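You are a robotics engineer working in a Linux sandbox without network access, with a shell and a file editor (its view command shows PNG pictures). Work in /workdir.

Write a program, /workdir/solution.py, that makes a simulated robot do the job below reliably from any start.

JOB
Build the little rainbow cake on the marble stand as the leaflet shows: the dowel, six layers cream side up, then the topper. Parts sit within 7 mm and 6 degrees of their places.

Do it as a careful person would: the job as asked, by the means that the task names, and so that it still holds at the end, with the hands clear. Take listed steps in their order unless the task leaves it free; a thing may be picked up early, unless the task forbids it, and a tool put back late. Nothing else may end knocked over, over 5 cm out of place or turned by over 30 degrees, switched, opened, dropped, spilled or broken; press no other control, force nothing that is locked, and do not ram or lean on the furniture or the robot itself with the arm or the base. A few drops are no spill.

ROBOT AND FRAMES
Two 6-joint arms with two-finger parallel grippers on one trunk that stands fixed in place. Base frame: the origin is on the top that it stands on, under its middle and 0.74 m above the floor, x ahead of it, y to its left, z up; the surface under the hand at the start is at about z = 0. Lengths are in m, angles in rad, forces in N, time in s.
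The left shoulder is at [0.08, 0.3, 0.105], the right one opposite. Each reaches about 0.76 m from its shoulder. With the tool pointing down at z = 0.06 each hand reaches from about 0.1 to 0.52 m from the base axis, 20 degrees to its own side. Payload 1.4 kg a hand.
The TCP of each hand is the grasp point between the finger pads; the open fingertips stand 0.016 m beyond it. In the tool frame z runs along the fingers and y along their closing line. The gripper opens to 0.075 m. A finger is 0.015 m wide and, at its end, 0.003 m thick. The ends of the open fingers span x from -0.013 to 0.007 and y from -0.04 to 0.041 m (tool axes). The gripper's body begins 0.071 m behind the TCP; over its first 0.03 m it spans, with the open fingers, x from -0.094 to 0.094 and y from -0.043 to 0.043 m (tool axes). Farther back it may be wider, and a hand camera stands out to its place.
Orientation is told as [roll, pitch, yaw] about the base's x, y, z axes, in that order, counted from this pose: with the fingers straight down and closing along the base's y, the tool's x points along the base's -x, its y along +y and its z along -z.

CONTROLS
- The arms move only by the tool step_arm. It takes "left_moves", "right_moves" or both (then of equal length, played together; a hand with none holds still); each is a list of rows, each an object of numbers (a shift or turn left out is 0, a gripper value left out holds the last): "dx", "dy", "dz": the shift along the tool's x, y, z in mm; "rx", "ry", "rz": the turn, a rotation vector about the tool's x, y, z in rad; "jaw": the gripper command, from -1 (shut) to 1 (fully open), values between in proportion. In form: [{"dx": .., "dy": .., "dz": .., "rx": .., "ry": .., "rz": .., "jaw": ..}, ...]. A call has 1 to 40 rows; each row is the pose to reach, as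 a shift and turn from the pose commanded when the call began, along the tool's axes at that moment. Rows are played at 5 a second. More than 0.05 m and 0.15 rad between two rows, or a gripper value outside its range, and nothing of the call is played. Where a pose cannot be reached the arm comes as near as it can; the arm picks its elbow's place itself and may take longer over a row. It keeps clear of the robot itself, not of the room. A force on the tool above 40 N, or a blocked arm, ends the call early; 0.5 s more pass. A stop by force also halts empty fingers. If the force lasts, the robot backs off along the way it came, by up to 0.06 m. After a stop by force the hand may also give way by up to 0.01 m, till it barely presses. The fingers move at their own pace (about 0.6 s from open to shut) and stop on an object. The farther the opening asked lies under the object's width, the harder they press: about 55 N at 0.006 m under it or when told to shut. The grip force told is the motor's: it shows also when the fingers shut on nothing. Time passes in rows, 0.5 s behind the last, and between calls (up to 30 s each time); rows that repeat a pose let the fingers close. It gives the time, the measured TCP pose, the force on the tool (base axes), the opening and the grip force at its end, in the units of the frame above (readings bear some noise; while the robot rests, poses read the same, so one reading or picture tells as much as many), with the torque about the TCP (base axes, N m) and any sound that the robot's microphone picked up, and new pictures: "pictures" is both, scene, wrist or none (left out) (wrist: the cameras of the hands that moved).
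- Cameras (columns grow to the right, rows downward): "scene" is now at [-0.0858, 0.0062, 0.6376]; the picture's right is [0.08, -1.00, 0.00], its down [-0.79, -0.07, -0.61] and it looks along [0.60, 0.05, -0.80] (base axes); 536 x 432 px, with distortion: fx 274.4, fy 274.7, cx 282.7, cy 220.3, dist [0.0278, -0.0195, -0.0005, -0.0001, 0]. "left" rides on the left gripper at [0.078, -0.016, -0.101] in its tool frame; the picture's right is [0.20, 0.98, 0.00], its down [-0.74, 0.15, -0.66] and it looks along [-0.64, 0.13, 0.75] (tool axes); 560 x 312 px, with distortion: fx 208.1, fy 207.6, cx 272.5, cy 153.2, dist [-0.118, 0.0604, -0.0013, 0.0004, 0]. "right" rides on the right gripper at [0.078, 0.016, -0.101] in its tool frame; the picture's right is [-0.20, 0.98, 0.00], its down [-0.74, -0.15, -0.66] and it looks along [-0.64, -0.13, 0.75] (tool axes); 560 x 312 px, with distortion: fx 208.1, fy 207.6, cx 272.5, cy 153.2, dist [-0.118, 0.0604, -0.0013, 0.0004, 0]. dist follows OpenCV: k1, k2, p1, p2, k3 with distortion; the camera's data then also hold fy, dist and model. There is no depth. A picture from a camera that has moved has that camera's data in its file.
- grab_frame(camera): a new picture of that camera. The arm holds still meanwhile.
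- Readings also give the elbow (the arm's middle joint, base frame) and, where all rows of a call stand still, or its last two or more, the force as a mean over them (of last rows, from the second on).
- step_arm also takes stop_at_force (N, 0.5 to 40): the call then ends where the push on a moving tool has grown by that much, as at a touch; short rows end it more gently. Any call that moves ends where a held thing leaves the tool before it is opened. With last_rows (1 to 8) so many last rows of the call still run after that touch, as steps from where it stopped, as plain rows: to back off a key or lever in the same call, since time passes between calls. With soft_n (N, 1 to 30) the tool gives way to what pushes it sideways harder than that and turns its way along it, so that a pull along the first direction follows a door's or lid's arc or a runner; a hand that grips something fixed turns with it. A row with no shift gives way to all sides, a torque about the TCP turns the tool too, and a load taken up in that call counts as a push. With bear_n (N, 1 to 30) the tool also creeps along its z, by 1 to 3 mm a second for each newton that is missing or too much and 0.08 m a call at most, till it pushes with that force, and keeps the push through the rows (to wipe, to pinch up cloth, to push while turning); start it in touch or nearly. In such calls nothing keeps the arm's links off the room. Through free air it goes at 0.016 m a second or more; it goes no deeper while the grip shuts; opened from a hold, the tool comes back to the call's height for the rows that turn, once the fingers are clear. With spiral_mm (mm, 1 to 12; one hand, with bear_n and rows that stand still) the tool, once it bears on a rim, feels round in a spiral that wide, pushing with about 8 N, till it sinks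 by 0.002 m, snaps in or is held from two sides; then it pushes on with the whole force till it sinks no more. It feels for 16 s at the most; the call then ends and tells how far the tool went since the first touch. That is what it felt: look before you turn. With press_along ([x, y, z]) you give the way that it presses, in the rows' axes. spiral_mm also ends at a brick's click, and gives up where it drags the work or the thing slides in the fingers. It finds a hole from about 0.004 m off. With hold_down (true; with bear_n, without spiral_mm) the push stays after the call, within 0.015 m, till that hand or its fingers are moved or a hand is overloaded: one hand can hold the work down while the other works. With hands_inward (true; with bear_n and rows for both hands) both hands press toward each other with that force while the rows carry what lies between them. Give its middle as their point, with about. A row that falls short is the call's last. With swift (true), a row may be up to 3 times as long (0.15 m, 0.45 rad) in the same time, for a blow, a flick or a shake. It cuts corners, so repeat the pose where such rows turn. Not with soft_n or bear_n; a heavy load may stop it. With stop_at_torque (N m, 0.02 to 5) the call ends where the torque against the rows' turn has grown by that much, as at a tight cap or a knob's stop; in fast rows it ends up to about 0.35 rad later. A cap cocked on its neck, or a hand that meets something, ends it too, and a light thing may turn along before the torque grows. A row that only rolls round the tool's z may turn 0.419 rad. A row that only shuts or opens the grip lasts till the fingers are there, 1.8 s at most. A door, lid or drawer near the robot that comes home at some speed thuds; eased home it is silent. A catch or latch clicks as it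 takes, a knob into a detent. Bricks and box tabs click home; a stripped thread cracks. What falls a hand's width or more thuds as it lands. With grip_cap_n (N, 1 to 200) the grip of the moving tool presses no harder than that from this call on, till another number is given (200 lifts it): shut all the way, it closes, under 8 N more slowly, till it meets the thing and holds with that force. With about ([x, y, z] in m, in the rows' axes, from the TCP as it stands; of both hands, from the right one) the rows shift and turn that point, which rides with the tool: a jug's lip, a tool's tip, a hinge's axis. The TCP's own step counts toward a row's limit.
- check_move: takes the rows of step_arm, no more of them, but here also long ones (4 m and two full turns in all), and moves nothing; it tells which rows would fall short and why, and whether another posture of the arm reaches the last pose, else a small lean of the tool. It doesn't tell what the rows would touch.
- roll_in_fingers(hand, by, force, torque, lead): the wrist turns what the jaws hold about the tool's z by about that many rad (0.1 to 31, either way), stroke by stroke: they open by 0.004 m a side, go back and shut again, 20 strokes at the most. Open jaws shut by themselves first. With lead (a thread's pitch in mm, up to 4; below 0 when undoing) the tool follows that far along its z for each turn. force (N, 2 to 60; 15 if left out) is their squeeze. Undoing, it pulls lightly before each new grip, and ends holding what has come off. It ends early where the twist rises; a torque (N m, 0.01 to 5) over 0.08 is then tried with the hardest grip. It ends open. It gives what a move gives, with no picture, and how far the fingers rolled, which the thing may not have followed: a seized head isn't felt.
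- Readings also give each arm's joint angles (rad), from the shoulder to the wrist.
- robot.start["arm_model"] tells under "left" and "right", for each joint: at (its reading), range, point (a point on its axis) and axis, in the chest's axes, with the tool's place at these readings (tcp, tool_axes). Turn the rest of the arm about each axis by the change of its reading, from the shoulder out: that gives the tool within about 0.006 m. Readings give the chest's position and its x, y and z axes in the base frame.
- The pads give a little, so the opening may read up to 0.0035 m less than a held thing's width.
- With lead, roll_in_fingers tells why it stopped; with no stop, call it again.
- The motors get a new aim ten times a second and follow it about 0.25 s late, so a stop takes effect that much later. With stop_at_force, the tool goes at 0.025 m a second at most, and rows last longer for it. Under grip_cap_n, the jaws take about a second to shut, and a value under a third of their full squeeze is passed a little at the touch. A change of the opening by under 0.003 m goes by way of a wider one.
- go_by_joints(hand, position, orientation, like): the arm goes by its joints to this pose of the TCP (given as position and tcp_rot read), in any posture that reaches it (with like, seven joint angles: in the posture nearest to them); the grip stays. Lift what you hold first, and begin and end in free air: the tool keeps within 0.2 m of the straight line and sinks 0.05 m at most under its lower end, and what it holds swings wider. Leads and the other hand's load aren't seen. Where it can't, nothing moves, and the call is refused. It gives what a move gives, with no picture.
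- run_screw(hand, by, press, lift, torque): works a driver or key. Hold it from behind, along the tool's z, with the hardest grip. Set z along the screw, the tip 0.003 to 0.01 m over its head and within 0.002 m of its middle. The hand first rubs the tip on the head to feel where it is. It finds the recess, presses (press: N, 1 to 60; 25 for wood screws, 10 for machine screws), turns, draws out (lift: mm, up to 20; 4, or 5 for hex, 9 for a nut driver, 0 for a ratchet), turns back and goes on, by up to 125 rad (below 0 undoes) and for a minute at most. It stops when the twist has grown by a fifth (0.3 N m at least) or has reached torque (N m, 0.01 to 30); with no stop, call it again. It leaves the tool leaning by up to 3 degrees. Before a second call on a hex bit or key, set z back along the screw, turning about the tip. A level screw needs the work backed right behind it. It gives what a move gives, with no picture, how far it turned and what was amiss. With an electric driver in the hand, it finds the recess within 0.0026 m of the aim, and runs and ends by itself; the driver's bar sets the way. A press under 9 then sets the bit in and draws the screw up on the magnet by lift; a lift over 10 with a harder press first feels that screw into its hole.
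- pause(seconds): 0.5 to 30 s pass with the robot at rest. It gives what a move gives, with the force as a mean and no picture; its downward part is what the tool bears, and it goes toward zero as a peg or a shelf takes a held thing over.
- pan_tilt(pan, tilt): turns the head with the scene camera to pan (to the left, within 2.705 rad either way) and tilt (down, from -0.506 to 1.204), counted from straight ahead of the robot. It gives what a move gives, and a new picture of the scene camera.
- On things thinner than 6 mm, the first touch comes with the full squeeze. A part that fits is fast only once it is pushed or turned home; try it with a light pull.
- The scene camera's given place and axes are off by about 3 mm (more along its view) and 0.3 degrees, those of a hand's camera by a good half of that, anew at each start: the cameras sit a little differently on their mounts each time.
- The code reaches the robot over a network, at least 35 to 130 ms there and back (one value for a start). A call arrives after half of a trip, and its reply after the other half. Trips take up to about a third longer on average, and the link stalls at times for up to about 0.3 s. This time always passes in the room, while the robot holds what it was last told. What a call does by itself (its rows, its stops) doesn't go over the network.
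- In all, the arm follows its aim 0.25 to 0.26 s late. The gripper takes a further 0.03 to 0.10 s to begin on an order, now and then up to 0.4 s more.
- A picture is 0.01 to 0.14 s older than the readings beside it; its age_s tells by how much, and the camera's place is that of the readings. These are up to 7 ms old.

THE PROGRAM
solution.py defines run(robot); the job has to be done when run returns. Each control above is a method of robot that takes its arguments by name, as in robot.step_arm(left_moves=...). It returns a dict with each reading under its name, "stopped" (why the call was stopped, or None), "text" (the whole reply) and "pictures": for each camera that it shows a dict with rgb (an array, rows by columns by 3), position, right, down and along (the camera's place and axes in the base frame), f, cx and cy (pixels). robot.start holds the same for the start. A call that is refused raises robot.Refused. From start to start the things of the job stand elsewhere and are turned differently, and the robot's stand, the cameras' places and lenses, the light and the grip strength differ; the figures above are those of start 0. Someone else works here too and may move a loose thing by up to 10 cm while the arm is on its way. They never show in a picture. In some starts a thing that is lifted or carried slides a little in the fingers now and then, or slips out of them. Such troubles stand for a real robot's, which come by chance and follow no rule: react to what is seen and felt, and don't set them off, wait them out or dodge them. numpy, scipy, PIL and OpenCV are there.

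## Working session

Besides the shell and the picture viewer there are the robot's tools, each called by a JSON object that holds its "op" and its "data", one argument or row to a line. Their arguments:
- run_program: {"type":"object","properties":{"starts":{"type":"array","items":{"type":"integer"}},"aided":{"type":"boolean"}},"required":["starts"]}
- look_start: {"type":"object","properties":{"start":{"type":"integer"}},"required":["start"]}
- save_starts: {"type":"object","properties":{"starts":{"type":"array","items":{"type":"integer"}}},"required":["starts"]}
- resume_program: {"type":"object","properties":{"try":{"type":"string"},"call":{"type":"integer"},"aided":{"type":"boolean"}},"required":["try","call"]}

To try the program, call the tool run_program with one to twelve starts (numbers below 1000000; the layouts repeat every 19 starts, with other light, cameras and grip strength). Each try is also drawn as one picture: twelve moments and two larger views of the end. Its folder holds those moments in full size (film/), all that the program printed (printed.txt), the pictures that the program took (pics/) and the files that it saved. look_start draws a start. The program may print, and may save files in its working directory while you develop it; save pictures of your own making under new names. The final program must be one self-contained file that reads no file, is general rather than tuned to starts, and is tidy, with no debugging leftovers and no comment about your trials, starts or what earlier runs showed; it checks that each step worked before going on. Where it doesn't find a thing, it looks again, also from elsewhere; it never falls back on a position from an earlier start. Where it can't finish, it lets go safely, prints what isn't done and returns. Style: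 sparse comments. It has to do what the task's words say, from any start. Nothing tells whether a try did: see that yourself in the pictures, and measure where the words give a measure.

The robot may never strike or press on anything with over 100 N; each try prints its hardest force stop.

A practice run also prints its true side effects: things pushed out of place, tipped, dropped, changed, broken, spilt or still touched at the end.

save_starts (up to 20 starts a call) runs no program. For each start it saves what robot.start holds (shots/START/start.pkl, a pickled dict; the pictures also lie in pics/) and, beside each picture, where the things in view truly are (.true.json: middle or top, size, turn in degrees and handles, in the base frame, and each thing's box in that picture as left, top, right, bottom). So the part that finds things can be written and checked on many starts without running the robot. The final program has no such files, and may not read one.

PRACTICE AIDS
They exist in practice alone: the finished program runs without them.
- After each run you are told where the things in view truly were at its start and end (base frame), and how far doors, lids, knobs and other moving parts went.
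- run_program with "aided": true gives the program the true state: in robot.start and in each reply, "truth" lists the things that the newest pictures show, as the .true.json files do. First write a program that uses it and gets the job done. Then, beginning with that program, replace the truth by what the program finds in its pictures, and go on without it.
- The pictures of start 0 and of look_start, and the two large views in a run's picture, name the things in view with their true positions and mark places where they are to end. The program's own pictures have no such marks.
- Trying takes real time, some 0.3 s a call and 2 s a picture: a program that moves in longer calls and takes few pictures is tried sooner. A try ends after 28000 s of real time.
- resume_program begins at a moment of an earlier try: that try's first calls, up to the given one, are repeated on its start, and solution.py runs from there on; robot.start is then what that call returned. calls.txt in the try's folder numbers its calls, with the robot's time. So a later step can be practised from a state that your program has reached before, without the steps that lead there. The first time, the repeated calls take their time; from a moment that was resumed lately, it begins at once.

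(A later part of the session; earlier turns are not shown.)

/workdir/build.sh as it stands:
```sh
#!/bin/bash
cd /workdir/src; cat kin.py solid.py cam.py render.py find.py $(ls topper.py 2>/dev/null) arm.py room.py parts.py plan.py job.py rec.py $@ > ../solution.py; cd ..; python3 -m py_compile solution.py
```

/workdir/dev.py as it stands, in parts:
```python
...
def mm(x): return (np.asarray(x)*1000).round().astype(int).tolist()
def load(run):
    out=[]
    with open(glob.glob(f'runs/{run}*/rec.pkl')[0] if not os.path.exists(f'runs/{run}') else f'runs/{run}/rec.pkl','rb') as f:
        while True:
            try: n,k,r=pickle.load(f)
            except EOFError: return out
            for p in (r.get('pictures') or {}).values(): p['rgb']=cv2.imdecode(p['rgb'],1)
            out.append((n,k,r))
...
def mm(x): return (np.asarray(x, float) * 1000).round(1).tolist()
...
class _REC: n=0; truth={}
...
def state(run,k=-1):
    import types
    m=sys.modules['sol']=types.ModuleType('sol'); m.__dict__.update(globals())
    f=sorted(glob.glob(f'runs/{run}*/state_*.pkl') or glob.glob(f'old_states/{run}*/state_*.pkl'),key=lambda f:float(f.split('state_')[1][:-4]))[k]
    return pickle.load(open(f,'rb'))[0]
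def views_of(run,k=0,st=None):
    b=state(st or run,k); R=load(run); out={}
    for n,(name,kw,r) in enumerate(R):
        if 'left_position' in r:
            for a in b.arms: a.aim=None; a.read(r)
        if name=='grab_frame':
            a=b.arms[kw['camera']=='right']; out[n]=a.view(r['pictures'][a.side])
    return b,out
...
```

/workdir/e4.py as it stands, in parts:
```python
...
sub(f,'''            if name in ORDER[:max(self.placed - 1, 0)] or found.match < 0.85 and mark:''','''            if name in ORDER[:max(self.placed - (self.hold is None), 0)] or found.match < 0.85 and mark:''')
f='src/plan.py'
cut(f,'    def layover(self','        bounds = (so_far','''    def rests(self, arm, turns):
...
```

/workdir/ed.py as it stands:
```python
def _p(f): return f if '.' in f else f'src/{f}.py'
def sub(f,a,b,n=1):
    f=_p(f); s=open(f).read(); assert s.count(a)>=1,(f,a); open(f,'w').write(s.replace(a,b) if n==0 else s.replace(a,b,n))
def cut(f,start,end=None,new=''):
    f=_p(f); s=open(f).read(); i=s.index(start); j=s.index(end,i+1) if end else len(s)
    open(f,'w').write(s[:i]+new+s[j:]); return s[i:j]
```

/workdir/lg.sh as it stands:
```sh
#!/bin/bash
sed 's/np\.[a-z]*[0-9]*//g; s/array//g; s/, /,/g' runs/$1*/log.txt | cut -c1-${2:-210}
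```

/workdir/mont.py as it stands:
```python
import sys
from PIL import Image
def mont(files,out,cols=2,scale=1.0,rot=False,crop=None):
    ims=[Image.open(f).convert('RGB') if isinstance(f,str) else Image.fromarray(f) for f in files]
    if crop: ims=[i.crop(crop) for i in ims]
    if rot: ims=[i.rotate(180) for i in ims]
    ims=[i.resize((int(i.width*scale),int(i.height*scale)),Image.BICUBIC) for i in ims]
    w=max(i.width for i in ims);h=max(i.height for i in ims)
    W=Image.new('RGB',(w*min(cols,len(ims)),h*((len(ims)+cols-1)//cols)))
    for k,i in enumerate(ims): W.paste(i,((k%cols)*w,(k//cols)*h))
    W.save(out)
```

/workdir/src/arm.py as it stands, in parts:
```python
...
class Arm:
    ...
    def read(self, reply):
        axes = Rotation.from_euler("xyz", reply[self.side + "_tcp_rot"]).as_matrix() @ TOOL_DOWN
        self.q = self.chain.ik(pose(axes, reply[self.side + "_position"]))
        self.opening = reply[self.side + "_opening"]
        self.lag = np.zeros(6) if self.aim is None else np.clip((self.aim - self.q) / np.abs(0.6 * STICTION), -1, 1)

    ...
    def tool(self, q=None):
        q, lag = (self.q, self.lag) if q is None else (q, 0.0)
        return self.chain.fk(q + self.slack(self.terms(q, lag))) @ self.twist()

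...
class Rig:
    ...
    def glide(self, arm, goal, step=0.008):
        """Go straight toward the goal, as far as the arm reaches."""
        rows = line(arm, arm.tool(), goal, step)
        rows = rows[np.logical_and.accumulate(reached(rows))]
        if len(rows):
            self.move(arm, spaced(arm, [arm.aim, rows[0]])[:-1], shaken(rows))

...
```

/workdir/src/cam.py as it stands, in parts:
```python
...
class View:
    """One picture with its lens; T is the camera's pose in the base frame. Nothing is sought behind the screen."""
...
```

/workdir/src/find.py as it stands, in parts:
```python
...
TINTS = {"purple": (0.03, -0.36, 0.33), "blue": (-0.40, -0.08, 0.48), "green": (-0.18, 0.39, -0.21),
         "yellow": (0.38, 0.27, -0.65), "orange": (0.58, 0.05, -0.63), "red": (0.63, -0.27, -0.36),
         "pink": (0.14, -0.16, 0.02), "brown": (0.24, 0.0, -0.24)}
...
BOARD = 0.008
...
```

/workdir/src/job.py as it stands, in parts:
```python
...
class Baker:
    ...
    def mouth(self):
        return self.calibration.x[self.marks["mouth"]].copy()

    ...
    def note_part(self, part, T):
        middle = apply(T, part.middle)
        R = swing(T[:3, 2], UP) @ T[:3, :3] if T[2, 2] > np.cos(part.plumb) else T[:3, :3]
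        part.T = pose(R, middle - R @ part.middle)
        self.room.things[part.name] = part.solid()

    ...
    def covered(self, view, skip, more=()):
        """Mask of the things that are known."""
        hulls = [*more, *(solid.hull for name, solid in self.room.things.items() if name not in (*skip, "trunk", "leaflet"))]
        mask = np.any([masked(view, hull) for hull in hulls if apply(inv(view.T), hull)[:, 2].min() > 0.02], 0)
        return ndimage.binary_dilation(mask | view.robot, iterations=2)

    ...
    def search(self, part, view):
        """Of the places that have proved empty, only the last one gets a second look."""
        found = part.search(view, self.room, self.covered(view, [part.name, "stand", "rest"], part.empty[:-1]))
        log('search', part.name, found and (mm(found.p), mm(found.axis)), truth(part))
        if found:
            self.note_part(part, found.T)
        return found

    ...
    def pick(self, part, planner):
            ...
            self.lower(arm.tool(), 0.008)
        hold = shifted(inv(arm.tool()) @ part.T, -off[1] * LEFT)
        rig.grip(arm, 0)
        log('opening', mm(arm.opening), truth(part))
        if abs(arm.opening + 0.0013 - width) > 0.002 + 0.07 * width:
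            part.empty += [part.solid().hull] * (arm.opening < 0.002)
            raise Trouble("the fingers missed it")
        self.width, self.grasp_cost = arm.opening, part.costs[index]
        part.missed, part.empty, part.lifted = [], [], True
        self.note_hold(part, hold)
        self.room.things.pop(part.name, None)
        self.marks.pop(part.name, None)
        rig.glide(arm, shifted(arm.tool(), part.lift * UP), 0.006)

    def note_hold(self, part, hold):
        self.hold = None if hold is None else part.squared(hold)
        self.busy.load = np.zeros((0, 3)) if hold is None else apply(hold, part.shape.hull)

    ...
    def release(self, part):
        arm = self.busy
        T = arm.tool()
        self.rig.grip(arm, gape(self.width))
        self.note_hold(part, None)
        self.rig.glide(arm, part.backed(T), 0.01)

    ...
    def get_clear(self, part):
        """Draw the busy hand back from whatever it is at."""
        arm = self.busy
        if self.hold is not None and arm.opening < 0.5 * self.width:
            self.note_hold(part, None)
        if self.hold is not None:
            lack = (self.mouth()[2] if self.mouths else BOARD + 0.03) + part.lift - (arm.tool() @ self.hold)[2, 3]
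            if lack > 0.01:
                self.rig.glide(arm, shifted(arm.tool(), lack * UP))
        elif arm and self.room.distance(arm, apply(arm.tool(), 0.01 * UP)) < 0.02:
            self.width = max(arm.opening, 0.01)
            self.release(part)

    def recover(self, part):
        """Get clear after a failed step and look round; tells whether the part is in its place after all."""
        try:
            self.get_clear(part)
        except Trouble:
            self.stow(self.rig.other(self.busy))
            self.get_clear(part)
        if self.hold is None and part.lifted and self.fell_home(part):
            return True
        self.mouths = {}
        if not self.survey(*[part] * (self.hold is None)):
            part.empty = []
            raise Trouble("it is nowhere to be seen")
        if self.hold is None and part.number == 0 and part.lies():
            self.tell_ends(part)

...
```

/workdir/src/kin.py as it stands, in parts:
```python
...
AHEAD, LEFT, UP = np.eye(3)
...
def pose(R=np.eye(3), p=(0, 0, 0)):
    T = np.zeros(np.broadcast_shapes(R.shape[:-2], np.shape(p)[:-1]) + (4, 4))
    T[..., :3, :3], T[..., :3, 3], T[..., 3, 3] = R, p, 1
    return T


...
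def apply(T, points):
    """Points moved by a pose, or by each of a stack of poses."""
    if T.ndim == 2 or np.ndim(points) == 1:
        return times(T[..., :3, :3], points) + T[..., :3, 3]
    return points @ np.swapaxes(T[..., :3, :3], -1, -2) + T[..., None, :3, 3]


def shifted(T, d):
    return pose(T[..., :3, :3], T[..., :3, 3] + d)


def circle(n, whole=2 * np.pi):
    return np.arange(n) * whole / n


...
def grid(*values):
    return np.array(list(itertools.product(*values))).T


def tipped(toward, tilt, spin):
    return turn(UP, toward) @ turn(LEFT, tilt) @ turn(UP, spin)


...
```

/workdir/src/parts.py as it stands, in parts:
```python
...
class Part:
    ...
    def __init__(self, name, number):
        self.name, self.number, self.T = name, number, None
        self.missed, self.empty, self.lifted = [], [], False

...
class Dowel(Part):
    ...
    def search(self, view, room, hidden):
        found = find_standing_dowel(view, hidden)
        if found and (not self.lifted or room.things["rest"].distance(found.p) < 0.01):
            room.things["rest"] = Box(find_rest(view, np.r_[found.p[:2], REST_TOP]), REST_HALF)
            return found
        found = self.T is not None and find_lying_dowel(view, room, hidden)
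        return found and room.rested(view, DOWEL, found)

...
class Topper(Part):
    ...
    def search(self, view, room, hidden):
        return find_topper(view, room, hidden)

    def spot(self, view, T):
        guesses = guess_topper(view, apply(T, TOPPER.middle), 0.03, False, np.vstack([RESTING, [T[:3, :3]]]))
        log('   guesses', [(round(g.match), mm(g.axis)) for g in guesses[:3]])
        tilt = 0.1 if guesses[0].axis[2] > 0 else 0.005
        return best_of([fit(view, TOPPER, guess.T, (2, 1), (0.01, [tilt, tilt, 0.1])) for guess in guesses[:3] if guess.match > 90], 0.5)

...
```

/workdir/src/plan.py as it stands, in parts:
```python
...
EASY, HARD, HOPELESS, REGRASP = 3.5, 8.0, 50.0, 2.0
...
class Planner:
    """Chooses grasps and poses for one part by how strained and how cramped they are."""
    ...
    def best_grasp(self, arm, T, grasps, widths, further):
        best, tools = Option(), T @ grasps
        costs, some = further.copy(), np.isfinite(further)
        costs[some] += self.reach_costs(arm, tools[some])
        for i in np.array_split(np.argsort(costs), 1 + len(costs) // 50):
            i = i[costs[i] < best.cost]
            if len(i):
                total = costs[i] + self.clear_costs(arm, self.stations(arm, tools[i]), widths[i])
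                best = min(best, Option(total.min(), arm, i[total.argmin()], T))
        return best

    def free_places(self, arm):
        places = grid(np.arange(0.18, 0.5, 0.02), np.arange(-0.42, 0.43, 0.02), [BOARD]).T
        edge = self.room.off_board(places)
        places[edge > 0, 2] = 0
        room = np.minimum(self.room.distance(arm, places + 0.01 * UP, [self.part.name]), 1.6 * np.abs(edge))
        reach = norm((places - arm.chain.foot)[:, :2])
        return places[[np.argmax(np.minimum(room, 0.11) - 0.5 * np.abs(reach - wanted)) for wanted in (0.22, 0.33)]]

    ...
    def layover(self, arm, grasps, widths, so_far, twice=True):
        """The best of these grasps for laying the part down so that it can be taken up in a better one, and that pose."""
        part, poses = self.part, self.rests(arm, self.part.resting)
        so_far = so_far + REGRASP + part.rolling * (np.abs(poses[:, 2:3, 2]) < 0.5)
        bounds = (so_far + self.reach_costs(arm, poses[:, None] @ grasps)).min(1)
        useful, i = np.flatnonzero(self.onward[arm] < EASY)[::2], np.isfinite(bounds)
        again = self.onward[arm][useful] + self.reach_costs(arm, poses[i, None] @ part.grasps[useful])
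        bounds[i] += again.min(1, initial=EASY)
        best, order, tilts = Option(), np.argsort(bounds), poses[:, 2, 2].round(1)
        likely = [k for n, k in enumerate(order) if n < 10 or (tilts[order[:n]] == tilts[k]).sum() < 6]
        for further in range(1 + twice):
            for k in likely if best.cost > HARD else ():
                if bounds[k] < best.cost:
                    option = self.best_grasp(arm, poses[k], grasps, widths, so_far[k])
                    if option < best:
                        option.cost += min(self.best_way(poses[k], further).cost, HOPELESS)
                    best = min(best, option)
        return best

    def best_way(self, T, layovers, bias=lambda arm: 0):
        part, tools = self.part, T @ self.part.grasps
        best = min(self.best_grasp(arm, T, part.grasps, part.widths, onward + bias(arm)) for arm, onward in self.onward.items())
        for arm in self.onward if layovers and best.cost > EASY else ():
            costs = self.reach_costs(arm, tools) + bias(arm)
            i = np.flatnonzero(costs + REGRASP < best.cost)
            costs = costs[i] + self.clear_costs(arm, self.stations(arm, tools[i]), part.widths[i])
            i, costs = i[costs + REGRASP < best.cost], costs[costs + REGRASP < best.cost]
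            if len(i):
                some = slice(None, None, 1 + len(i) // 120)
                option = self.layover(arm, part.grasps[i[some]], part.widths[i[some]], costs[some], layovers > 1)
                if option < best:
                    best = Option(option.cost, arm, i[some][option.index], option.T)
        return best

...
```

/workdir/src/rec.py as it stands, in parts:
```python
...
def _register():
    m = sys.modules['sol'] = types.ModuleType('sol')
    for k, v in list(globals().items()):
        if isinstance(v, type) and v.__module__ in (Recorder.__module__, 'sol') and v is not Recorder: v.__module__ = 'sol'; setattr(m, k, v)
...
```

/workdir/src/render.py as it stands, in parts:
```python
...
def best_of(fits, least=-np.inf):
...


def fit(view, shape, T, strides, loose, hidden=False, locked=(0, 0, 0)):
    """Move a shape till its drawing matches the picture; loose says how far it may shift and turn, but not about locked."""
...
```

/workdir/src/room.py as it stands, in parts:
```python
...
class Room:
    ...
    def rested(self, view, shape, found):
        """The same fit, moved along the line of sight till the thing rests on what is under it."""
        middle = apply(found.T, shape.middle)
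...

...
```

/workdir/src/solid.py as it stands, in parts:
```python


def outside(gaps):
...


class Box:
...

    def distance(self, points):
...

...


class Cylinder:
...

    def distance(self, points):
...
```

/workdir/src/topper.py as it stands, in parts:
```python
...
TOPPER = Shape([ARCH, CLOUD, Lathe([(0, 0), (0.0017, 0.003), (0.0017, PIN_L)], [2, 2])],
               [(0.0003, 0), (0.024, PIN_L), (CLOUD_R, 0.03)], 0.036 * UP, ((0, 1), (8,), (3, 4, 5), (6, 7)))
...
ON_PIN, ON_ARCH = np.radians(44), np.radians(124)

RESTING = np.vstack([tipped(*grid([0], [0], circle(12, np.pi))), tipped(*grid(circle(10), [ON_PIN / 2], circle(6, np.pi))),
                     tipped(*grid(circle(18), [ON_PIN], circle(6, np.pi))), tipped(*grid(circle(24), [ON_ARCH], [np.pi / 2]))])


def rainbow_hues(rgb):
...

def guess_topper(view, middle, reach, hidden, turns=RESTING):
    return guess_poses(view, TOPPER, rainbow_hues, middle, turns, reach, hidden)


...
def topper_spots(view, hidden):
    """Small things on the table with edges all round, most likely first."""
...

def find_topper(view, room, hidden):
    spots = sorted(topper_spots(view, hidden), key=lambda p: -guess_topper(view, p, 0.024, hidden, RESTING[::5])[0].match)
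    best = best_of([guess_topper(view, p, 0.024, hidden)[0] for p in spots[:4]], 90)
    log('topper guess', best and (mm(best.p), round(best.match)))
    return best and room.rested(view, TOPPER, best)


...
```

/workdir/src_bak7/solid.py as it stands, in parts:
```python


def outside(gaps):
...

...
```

View /workdir/v/a.png

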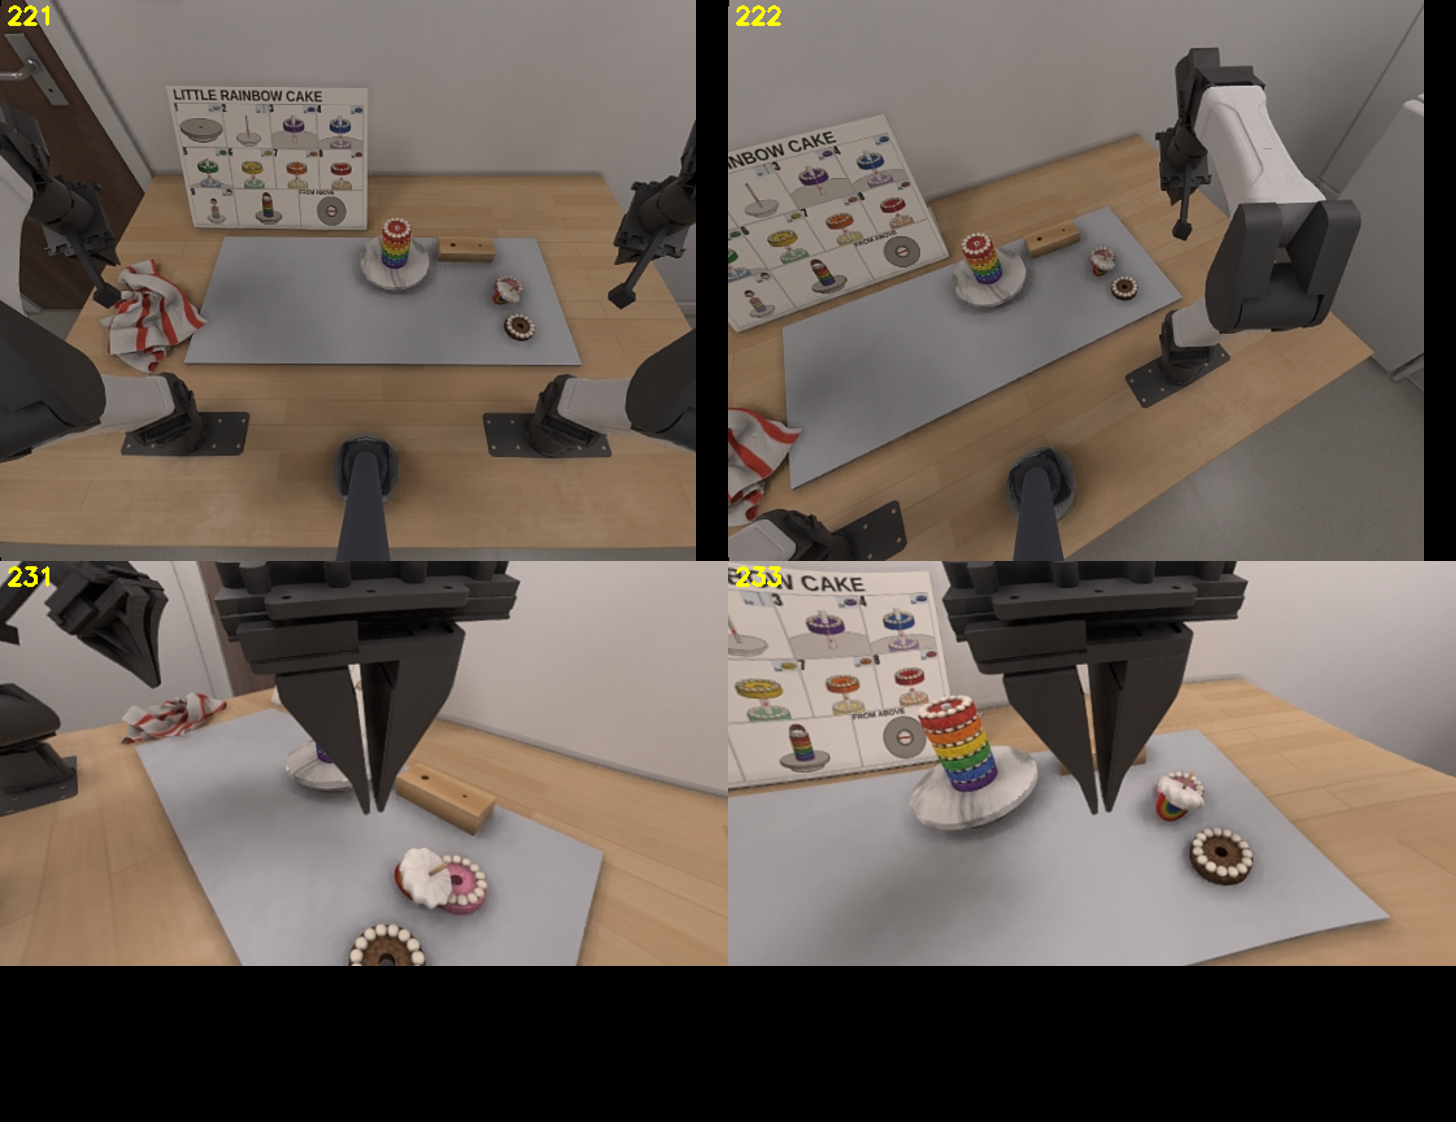

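```bash
cd /workdir && cat > t121.py <<'E'
from dev import *
def log(*a): pass
PROPPED=np.vstack([RESTING,tipped(*grid(circle(14),np.radians([70,100,150]),circle(4,np.pi)))])
def ft(view,room,hidden,turns):
    spots = sorted(topper_spots(view, hidden), key=lambda p: -guess_topper(view, p, 0.024, hidden, turns[::5])[0].match)
    best = best_of([guess_topper(view, p, 0.024, hidden,turns)[0] for p in spots[:4]], -900)
    return best and (mm(apply(room.rested(view, TOPPER, best).T,TOPPER.middle)),round(float(np.degrees(np.arccos(best.axis[2])))),round(best.match))
for run,k,ns in (('042_start186',10,(221,222,231,233,235)),('042_start187',11,(231,263,264,293))):
    b,V=views_of(run,k); R=load(run); print(b.placed)
    for n in ns:
        v=V[n] if n in V else View(R[n][2]['pictures']['scene'])
        v.screen=b.rig.screen
        t=time.time()
        print(n,[ft(v,b.room,b.covered(v,['topper','stand','rest']+sk),turns) for sk in ([],['pink','brown']) for turns in (RESTING,PROPPED)],round(time.time()-t))
    if run.endswith('187'):
        for n in (233,249):
            for turns in (RESTING,PROPPED):
                g=guess_topper(V[n],np.array([.553,-.161,.02]),0.03,False,turns)[0]
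                f=fit(V[n],TOPPER,g.T,(2,1),(0.01,0.1))
                print(n,round(g.match),mm(g.axis),mm(apply(f.T,TOPPER.middle)),mm(f.axis),round(f.match,2))
E
python3 t121.py
```

```text
7
221 [([224.0, 469.0, 17.0], 124, 59), ([220.6, 456.4, 24.7], 150, 59), ([224.0, 469.0, 17.0], 124, 59), ([322.3, -277.9, 32.7], 150, 171)] 22
222 [([558.7, 28.4, 17.0], 124, 73), ([558.7, 28.4, 17.0], 124, 73), ([558.7, 28.4, 17.0], 124, 73), ([323.6, -279.8, 32.7], 150, 165)] 23
231 [([335.6, -269.4, 25.0], 124, 72), ([322.5, -278.5, 32.7], 150, 97), ([329.6, -271.9, 25.0], 124, 69), ([322.0, -279.5, 32.7], 150, 140)] 25
233 [([314.1, -260.0, 41.5], 22, 75), ([325.6, -279.3, 32.4], 150, 82), ([323.7, -283.4, 25.0], 124, 167), ([320.6, -281.7, 32.7], 150, 221)] 25
235 [([344.4, -47.3, 59.0], 124, 71), ([344.4, -47.3, 59.0], 124, 71), ([344.4, -47.3, 59.0], 124, 71), ([344.4, -47.3, 59.0], 124, 71)] 26
7
231 [([558.2, -162.9, 17.0], 124, 121), ([557.4, -159.6, 23.1], 100, 131), ([558.0, -159.8, 17.0], 124, 115), ([557.4, -159.6, 23.1], 100, 131)] 25
263 [([575.9, -190.3, 17.0], 124, 172), ([575.9, -190.3, 17.0], 124, 172), ([575.9, -190.3, 17.0], 124, 172), ([575.9, -190.3, 17.0], 124, 172)] 24
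264 [([578.2, -191.5, 17.0], 124, 173), ([578.2, -191.5, 17.0], 124, 173), ([578.2, -191.5, 17.0], 124, 173), ([578.2, -191.5, 17.0], 124, 173)] 28
293 [([577.4, -188.8, 17.0], 124, 171), ([577.4, -188.8, 17.0], 124, 171), ([577.4, -188.8, 17.0], 124, 171), ([577.4, -188.8, 17.0], 124, 171)] 26
233 95 [829.0, 0.0, -559.2] [552.4, -179.1, 21.6] [942.3, -205.7, 264.2] 0.6
233 121 [984.8, 0.0, -173.6] [553.1, -178.1, 19.8] [978.3, -101.7, 180.3] 0.74
249 99 [800.8, 214.6, -559.2] [547.8, -174.1, 29.2] [997.3, 2.0, 72.8] 0.59
249 106 [311.7, -390.9, -866.0] [539.1, -177.8, 10.8] [-256.0, -248.5, -934.2] 0.65
```

```bash
cd /workdir && cat > t122.py <<'E'
from dev import *
b=state('042_start188',-1); print(b.placed); part=b.parts[b.placed]
b.note_hold(part,None)
for k,s in b.room.things.items(): print(k,mm(s.hull.mean(0)))
pl=Planner(b.room,part,b.mouth())
for p in ([.24,.08,.024],[.237,.082,.022]):
    b.note_part(part,pose(tipped(0,np.pi,0),np.array(p)))
    for a in b.arms: print(a.side,mm(pl.free_places(a)))
    for n in (1,2):
        t=time.time(); o=pl.best_way(part.T,n); print(n,round(o.cost,2),o.arm and o.arm.side,o.T is not None and (mm(o.T[:3,3]),mm(o.T[:3,2])),round(time.time()-t))
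E
python3 t122.py
```

```text
2
trunk [-0.0, 0.0, 350.0]
trunk foot [-0.0, -0.0, 40.0]
leaflet [586.3, 275.0, 134.5]
stand [367.9, -46.5, 21.0]
orange [238.9, 192.5, 16.3]
yellow [189.1, -113.1, 16.2]
red [338.2, 150.6, 16.1]
green [439.3, 224.7, 16.2]
brown [254.4, -303.7, 16.2]
pink [348.3, -301.4, 16.2]
cloth [289.4, 460.9, 30.0]
rest [451.1, -230.4, 19.0]
topper [501.0, -117.5, 30.3]
dowel [367.9, -46.5, 89.9]
cake [367.9, -46.5, 50.2]
left [[240.0, 80.0, 8.0], [240.0, 60.0, 8.0]]
right [[260.0, -200.0, 8.0], [220.0, -20.0, 8.0]]
1 52.0 right ([220.0, -20.0, 24.0], [-0.0, 0.0, -1000.0]) 2
2 18.36 left ([240.0, 80.0, 24.0], [-0.0, 0.0, -1000.0]) 50
left [[240.0, 80.0, 8.0], [240.0, 60.0, 8.0]]
right [[260.0, -200.0, 8.0], [220.0, -20.0, 8.0]]
1 52.0 right ([220.0, -20.0, 24.0], [-0.0, 0.0, -1000.0]) 3
2 18.36 left ([240.0, 80.0, 24.0], [-0.0, 0.0, -1000.0]) 51
```

```bash
cd /workdir && cat > t123.py <<'E'
from dev import *
src=open('src/plan.py').read()
b=state('042_start188',-1); part=b.parts[b.placed]
b.note_hold(part,None)
def variant(name,*subs):
    s=src
    for a,c in subs:
        assert a in s,a; s=s.replace(a,c)
    exec(s,globals())
    pl=Planner(b.room,part,b.mouth())
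    for p in ([.24,.08,.024],[.283,-.158,.024]):
        b.note_part(part,pose(tipped(0,np.pi,0),np.array(p)))
        t=time.time(); o=pl.best_way(part.T,1); print(name,round(o.cost,2),o.arm and o.arm.side,o.T is not None and (mm(o.T[:3,3]),mm(o.T[:3,2])),round(time.time()-t))
allg=('1 + len(i) // 120','1')
variant('all grasps',allg,('            if len(i):\n                some','            print(len(i))\n            if len(i):\n                some'))
variant('more likely',allg,('.sum() < 6]','.sum() < 30]'))
variant('more places',allg,('(0.22, 0.33)','(0.22, 0.33, 0.44)'),('- 0.5 * np.abs(reach','- 1.0 * np.abs(reach'))
E
python3 t123.py
```

```text
177
120
all grasps 16.33 left ([244.0, 86.9, 36.0], [-500.0, -866.0, 0.0]) 3
41
161
all grasps 52.0 right ([220.0, -20.0, 24.0], [-0.0, -0.0, -1000.0]) 3
more likely 16.33 left ([244.0, 86.9, 36.0], [-500.0, -866.0, 0.0]) 6
more likely 19.45 left ([232.0, 60.0, 35.8], [1000.0, 0.0, 0.0]) 5
more places 52.0 right ([260.0, 80.0, 24.0], [-0.0, 0.0, -1000.0]) 4
more places 52.0 right ([260.0, 80.0, 24.0], [-0.0, -0.0, -1000.0]) 3
```

```bash
cd /workdir && cp -r src src_bak10 && cat > t124.py <<'E'
from ed import *
sub('plan','''        for further in range(1 + twice):
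            for k in likely if best.cost > HARD else ():
                if bounds[k] < best.cost:
                    option = self.best_grasp(arm, poses[k], grasps, widths, so_far[k])
                    if option < best:
                        option.cost += min(self.best_way(poses[k], further).cost, HOPELESS)
''','''        for some, further in [(likely, 0), (order, 0), (likely, 1)][:1 + 2 * twice]:
            for k in some if best.cost > HARD else ():
                if bounds[k] < best.cost:
                    option = self.best_grasp(arm, poses[k], grasps, widths, so_far[k])
                    if option < best:
                        option.cost += min(self.best_way(poses[k], further).cost, HOPELESS) + further * part.lifts
''')
sub('plan','1 + len(i) // 120)','1 + len(i) // (120 * layovers))')
sub('parts','self.missed, self.empty, self.lifted = [], [], False','self.missed, self.empty, self.lifts = [], [], 0')
sub('parts','not self.lifted','not self.lifts')
sub('job','part.missed, part.empty, part.lifted = [], [], True','part.missed, part.empty, part.lifts = [], [], part.lifts + 1')
sub('job','part.lifted and','part.lifts and')
sub('topper','''

RESTING = np''','''RESTING = np''')
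sub('topper','''[ON_ARCH], [np.pi / 2]))])
''','''[ON_ARCH], [np.pi / 2]))])
PROPPED = tipped(*grid(circle(14), np.radians([70, 100, 150]), circle(4, np.pi)))
''')
sub('topper','def guess_topper(view, middle, reach, hidden, turns=RESTING):','def guess_topper(view, middle, reach, hidden, turns):')
sub('topper','def find_topper(view, room, hidden):','def find_topper(view, room, hidden, turns):')
sub('topper','hidden, RESTING[::5])','hidden, turns[::5])')
sub('topper','guess_topper(view, p, 0.024, hidden)[0]','guess_topper(view, p, 0.024, hidden, turns)[0]')
sub('parts','''        return find_topper(view, room, hidden)
''','''        return find_topper(view, room, hidden, RESTING) or self.lifts and find_topper(view, room, hidden, PROPPED)
''')
sub('parts','''        guesses = guess_topper(view, apply(T, TOPPER.middle), 0.03, False, np.vstack([RESTING, [T[:3, :3]]]))
''','''        middle, turns = apply(T, TOPPER.middle), np.vstack([RESTING, [T[:3, :3]]])
        guesses = guess_topper(view, middle, 0.03, False, turns)
        if self.lifts and guesses[0].match < 150:
            guesses = guess_topper(view, middle, 0.03, False, np.vstack([turns, PROPPED]))
''')
sub('parts','''tilt = 0.1 if guesses[0].axis[2] > 0 else 0.005''','''tilt = 0.005 if abs(guesses[0].axis[2] - np.cos(ON_ARCH)) < 0.1 else 0.1''')
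sub('job','''        found = part.search(view, self.room, self.covered(view, [part.name, "stand", "rest"], part.empty[:-1]))
''','''        props = ["stand", "rest", *(TINTS if part.lifts and part is self.parts[-1] else ())]
        found = part.search(view, self.room, self.covered(view, [part.name, *props], part.empty[:-1]))
''')
cut('job','        if self.hold is not None and arm.opening < 0.5 * self.width:','    def recover(','''        if self.hold is not None and arm.opening > 0.5 * self.width:
            lack = (self.mouth()[2] if self.mouths else BOARD + 0.03) + part.lift - (arm.tool() @ self.hold)[2, 3]
            if lack > 0.01:
                self.rig.glide(arm, shifted(arm.tool(), lack * UP))
        elif self.hold is not None or arm and self.room.distance(arm, apply(arm.tool(), 0.01 * UP)) < 0.02:
            self.width = max(arm.opening, 0.01)
            self.release(part)

''')
E
python3 t124.py; grep -n lifted src/*.py | grep -v exp_; sed -n 10,18p src/topper.py; ./lg.sh 042_start189 | grep -c . ; python3 - <<'E'
import os; os.chdir('/workdir')
from dev import *
R=load('042_start189')
for n in range(178,188): print(n,R[n][0],R[n][2].get('left_opening'),R[n][2].get('left_position'))
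E
```

```text
               [(0.0003, 0), (0.024, PIN_L), (CLOUD_R, 0.03)], 0.036 * UP, ((0, 1), (8,), (3, 4, 5), (6, 7)))
TOPPER.hull = np.vstack([TOPPER.hull] + [apply(ARCH.frame, ring(ARCH_R, side * ARCH_T / 2, 20)[:11]) for side in (1, -1)])
ON_PIN, ON_ARCH = np.radians(44), np.radians(124)
RESTING = np.vstack([tipped(*grid([0], [0], circle(12, np.pi))), tipped(*grid(circle(10), [ON_PIN / 2], circle(6, np.pi))),
                     tipped(*grid(circle(18), [ON_PIN], circle(6, np.pi))), tipped(*grid(circle(24), [ON_ARCH], [np.pi / 2]))])
PROPPED = tipped(*grid(circle(14), np.radians([70, 100, 150]), circle(4, np.pi)))


def rainbow_hues(rgb):
182
178 step_arm 0.0477 [0.3528, -0.0153, 0.1756]
179 step_arm 0.0747 [0.3519, -0.0162, 0.1757]
180 step_arm 0.0747 [0.352, -0.0162, 0.1758]
181 step_arm 0.0052 [0.3525, -0.0168, 0.1767]
182 grab_frame None None
183 step_arm 0.0051 [0.3525, -0.0169, 0.1768]
184 go_by_joints 0.0051 [0.3525, -0.0168, 0.1768]
185 step_arm 0.0049 [0.2981, 0.408, 0.1899]
186 go_by_joints 0.0049 [0.298, 0.4078, 0.1898]
187 go_by_joints 0.0049 [0.298, 0.4077, 0.1897]
```

```bash
cd /workdir && cat > src/exp_res.py <<'E'

_MAXT = 6
def resumed(robot):
    _register()
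    f = min(glob.glob('/workdir/runs/042_*/state_*.pkl'), key=lambda f: abs(float(f.split('state_')[1][:-4]) - robot.start['t']))
    log('resume', f); b, _REC.truth = pickle.load(open(f, 'rb')); b.rig.robot = robot
    for p in b.parts: p.lifts = int(p.lifted)
    b.parts[b.placed].T = None
    return b
E
./build.sh exp_res.py; ls runs/042_start18[689]/state_* | tr '\n' ' '
```

```text
runs/042_start186/state_1000.4.pkl runs/042_start186/state_1069.6.pkl runs/042_start186/state_107.9.pkl runs/042_start186/state_1139.5.pkl runs/042_start186/state_165.2.pkl runs/042_start186/state_192.0.pkl runs/042_start186/state_201.3.pkl runs/042_start186/state_244.5.pkl runs/042_start186/state_265.8.pkl runs/042_start186/state_337.7.pkl runs/042_start186/state_370.9.pkl runs/042_start186/state_406.9.pkl runs/042_start186/state_483.5.pkl runs/042_start186/state_546.7.pkl runs/042_start186/state_627.3.pkl runs/042_start186/state_69.0.pkl runs/042_start186/state_692.3.pkl runs/042_start186/state_755.1.pkl runs/042_start186/state_840.3.pkl runs/042_start186/state_911.6.pkl runs/042_start186/state_99.4.pkl runs/042_start188/state_191.9.pkl runs/042_start188/state_239.7.pkl runs/042_start188/state_262.3.pkl runs/042_start188/state_61.1.pkl runs/042_start189/state_115.4.pkl runs/042_start189/state_127.2.pkl runs/042_start189/state_174.9.pkl runs/042_start189/state_199.9.pkl runs/042_start189/state_209.2.pkl runs/042_start189/state_240.4.pkl runs/042_start189/state_248.9.pkl runs/042_start189/state_290.9.pkl runs/042_start189/state_334.7.pkl runs/042_start189/state_371.5.pkl runs/042_start189/state_381.0.pkl runs/042_start189/state_68.1.pkl 
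```

{"op": "resume_program", "data": {
  "try": "042_start189",
  "call": 181,
  "aided": true
}}

```text
start 189: the program ran to its end; ended at 386 s after 9 calls; force stops 0; side effects: none; picture: runs/043_start189/film.png
truly, at the start (base frame, m): marble cake stand middle [0.353, -0.023, 0.025], turned 158.0 degrees; cake dowel middle [0.451, -0.2, 0.074], turned -90.0 degrees; purple sponge layer middle [0.319, 0.27, 0.017], turned -54.0 degrees; blue sponge layer middle [0.159, -0.079, 0.013], turned 174.0 degrees; green sponge layer middle [0.411, 0.276, 0.017], turned -103.0 degrees; yellow sponge layer middle [0.328, -0.202, 0.016], turned 177.0 degrees; orange sponge layer middle [0.363, 0.161, 0.017], turned -52.0 degrees; red sponge layer middle [0.469, 0.151, 0.017], turned -153.0 degrees; rainbow topper middle [0.198, -0.207, 0.039], turned 23.0 degrees; pink sponge layer middle [0.351, -0.3, 0.016], turned -90.0 degrees; dowel rest middle [0.451, -0.23, 0.023], turned -90.0 degrees; brown sponge layer middle [0.256, -0.3, 0.016], turned -90.0 degrees; tea towel middle [0.285, 0.447, 0.021], its own corners [[0.403, 0.466, 0.001], [0.276, 0.52, 0.001], [0.218, 0.379, 0.001], [0.245, 0.336, 0.0]], 22% lying open; rainbow cake leaflet middle [0.619, 0.204, 0.133], turned -90.0 degrees; grey backdrop board middle [0.341, -0.03, 0.004], turned -90.0 degrees
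truly, at the end (base frame, m): marble cake stand middle [0.353, -0.023, 0.025], turned 158.0 degrees; purple sponge layer middle [0.353, -0.023, 0.05], turned -79.0 degrees; blue sponge layer middle [0.354, -0.023, 0.066], turned -140.0 degrees; green sponge layer middle [0.354, -0.023, 0.082], turned -165.0 degrees; yellow sponge layer middle [0.356, -0.024, 0.098], turned -179.0 degrees; orange sponge layer middle [0.356, -0.025, 0.114], turned -75.0 degrees; red sponge layer middle [0.358, -0.024, 0.13], turned -177.0 degrees; rainbow topper middle [0.357, -0.024, 0.148], turned 143.0 degrees; tea towel middle [0.284, 0.447, 0.021], its own corners [[0.403, 0.466, 0.001], [0.276, 0.52, 0.001], [0.217, 0.379, 0.001], [0.245, 0.336, 0.0]], 22% lying open; pink sponge layer middle [0.351, -0.3, 0.016], turned -90.0 degrees; brown sponge layer middle [0.256, -0.3, 0.016], turned -90.0 degrees; dowel rest middle [0.451, -0.23, 0.023], turned -90.0 degrees; rainbow cake leaflet middle [0.619, 0.204, 0.133], turned -90.0 degrees; grey backdrop board middle [0.341, -0.03, 0.004], turned -90.0 degrees
The cake is built.
```

{"op": "resume_program", "data": {
  "try": "042_start186",
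  "call": 206,
  "aided": true
}}

```text
start 186: the program ran to its end; ended at 547 s after 62 calls; force stops 0; side effects: none; picture: runs/044_start186/film.png
truly, at the start (base frame, m): marble cake stand middle [0.406, -0.059, 0.025], turned 102.0 degrees; cake dowel middle [0.451, -0.2, 0.074], turned -90.0 degrees; purple sponge layer middle [0.281, 0.23, 0.017], turned -40.0 degrees; blue sponge layer middle [0.176, -0.116, 0.015], turned -160.0 degrees; green sponge layer middle [0.416, 0.24, 0.017], turned -90.0 degrees; yellow sponge layer middle [0.195, 0.008, 0.016], turned 166.0 degrees; orange sponge layer middle [0.25, 0.09, 0.017], turned -176.0 degrees; red sponge layer middle [0.353, 0.136, 0.017], turned -78.0 degrees; rainbow topper middle [0.452, -0.313, 0.031], turned 68.0 degrees; pink sponge layer middle [0.351, -0.3, 0.016], turned -90.0 degrees; dowel rest middle [0.451, -0.23, 0.023], turned -90.0 degrees; brown sponge layer middle [0.256, -0.3, 0.016], turned -90.0 degrees; tea towel middle [0.285, 0.447, 0.021], its own corners [[0.403, 0.466, 0.001], [0.276, 0.52, 0.001], [0.218, 0.379, 0.001], [0.245, 0.336, 0.0]], 22% lying open; rainbow cake leaflet middle [0.627, 0.21, 0.133], turned -91.0 degrees; grey backdrop board middle [0.341, -0.03, 0.004], turned -90.0 degrees
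truly, at the end (base frame, m): marble cake stand middle [0.406, -0.059, 0.025], turned 102.0 degrees; purple sponge layer middle [0.406, -0.059, 0.05], turned -116.0 degrees; blue sponge layer middle [0.406, -0.06, 0.066], turned -93.0 degrees; green sponge layer middle [0.405, -0.059, 0.082], turned -124.0 degrees; yellow sponge layer middle [0.405, -0.059, 0.098], turned 128.0 degrees; orange sponge layer middle [0.406, -0.058, 0.114], turned -168.0 degrees; red sponge layer middle [0.406, -0.058, 0.13], turned -100.0 degrees; rainbow topper middle [0.406, -0.059, 0.148], turned -135.0 degrees; tea towel middle [0.283, 0.446, 0.02], its own corners [[0.403, 0.466, 0.001], [0.276, 0.52, 0.001], [0.216, 0.379, 0.001], [0.245, 0.336, 0.0]], 22% lying open; brown sponge layer middle [0.256, -0.3, 0.016], turned -90.0 degrees; pink sponge layer middle [0.351, -0.3, 0.016], turned -90.0 degrees; dowel rest middle [0.451, -0.222, 0.023], turned -91.0 degrees; rainbow cake leaflet middle [0.627, 0.21, 0.133], turned -91.0 degrees; grey backdrop board middle [0.341, -0.03, 0.004], turned -90.0 degrees
The cake is built.
```

{"op": "resume_program", "data": {
  "try": "042_start188",
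  "call": 117,
  "aided": true
}}

```text
start 188: the program ran to its end; ended at 1271 s after 360 calls; force stops 0; side effects: cake topper is still touched; picture: runs/045_start188/film.png
truly, at the start (base frame, m): marble cake stand middle [0.361, -0.051, 0.025], turned 72.0 degrees; cake dowel middle [0.443, -0.214, 0.074], turned -90.0 degrees; purple sponge layer middle [0.168, -0.004, 0.015], turned 169.0 degrees; blue sponge layer middle [0.264, -0.222, 0.016], turned -62.0 degrees; green sponge layer middle [0.433, 0.213, 0.016], turned 33.0 degrees; yellow sponge layer middle [0.185, -0.123, 0.016], turned 117.0 degrees; orange sponge layer middle [0.236, 0.182, 0.016], turned -31.0 degrees; red sponge layer middle [0.333, 0.139, 0.016], turned -130.0 degrees; rainbow topper middle [0.496, -0.132, 0.027], turned 100.0 degrees; dowel rest middle [0.443, -0.244, 0.023], turned -90.0 degrees; pink sponge layer middle [0.343, -0.315, 0.016], turned -90.0 degrees; brown sponge layer middle [0.248, -0.315, 0.016], turned -90.0 degrees; rainbow cake leaflet middle [0.611, 0.264, 0.133], turned -90.0 degrees; tea towel middle [0.286, 0.447, 0.022], its own corners [[0.403, 0.466, 0.001], [0.276, 0.52, 0.001], [0.218, 0.379, 0.001], [0.244, 0.337, 0.001]], 22% lying open; grey backdrop board middle [0.332, -0.045, 0.004], turned -90.0 degrees
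truly, at the end (base frame, m): marble cake stand middle [0.361, -0.051, 0.025], turned 72.0 degrees; cake dowel middle [0.362, -0.05, 0.078], turned 27.0 degrees; purple sponge layer middle [0.361, -0.051, 0.05], turned -153.0 degrees; blue sponge layer middle [0.362, -0.051, 0.066], turned -111.0 degrees; green sponge layer middle [0.362, -0.05, 0.082], turned -9.0 degrees; yellow sponge layer middle [0.363, -0.05, 0.098], turned 147.0 degrees; orange sponge layer middle [0.364, -0.049, 0.114], turned -67.0 degrees; red sponge layer middle [0.364, -0.049, 0.13], turned -149.0 degrees; rainbow topper middle [0.359, -0.048, 0.178], turned 115.0 degrees; grey backdrop board middle [0.332, -0.045, 0.004], turned -90.0 degrees; dowel rest middle [0.443, -0.244, 0.023], turned -90.0 degrees; rainbow cake leaflet middle [0.611, 0.264, 0.133], turned -90.0 degrees; pink sponge layer middle [0.343, -0.315, 0.016], turned -90.0 degrees; brown sponge layer middle [0.248, -0.315, 0.016], turned -90.0 degrees; tea towel middle [0.286, 0.447, 0.022], its own corners [[0.403, 0.466, 0.001], [0.276, 0.52, 0.001], [0.218, 0.379, 0.001], [0.244, 0.337, 0.001]], 22% lying open
blue: it cannot be put in place with this grasp
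blue: there is no clear way
topper: stopped in row 9 (right hand): the held thing left the tool; the commanded pose is now the measured one
topper: it will not go in
topper: it will not go in
topper: it will not go in
t)).build()
                             ~~~~~~~~~~~~~~~~~~~~~~~~~~~~~~^^
  File "solution.py", line 2173, in build
    while ready and self.placed < len(self.parts) and self.add(self.parts[self.placed]):
                                                      ~~~~~~~~^^^^^^^^^^^^^^^^^^^^^^^^^
  File "solution.py", line 2156, in add
    trouble_hook(self)
    ~~~~~~~~~~~~^^^^^^
  File "solution.py", line 2258, in trouble_hook
    if _TROUBLES[0] >= _MAXT: raise RuntimeError('too many troubles')
                              ^^^^^^^^^^^^^^^^^^^^^^^^^^^^^^^^^^^^^^^
RuntimeError: too many troubles
```

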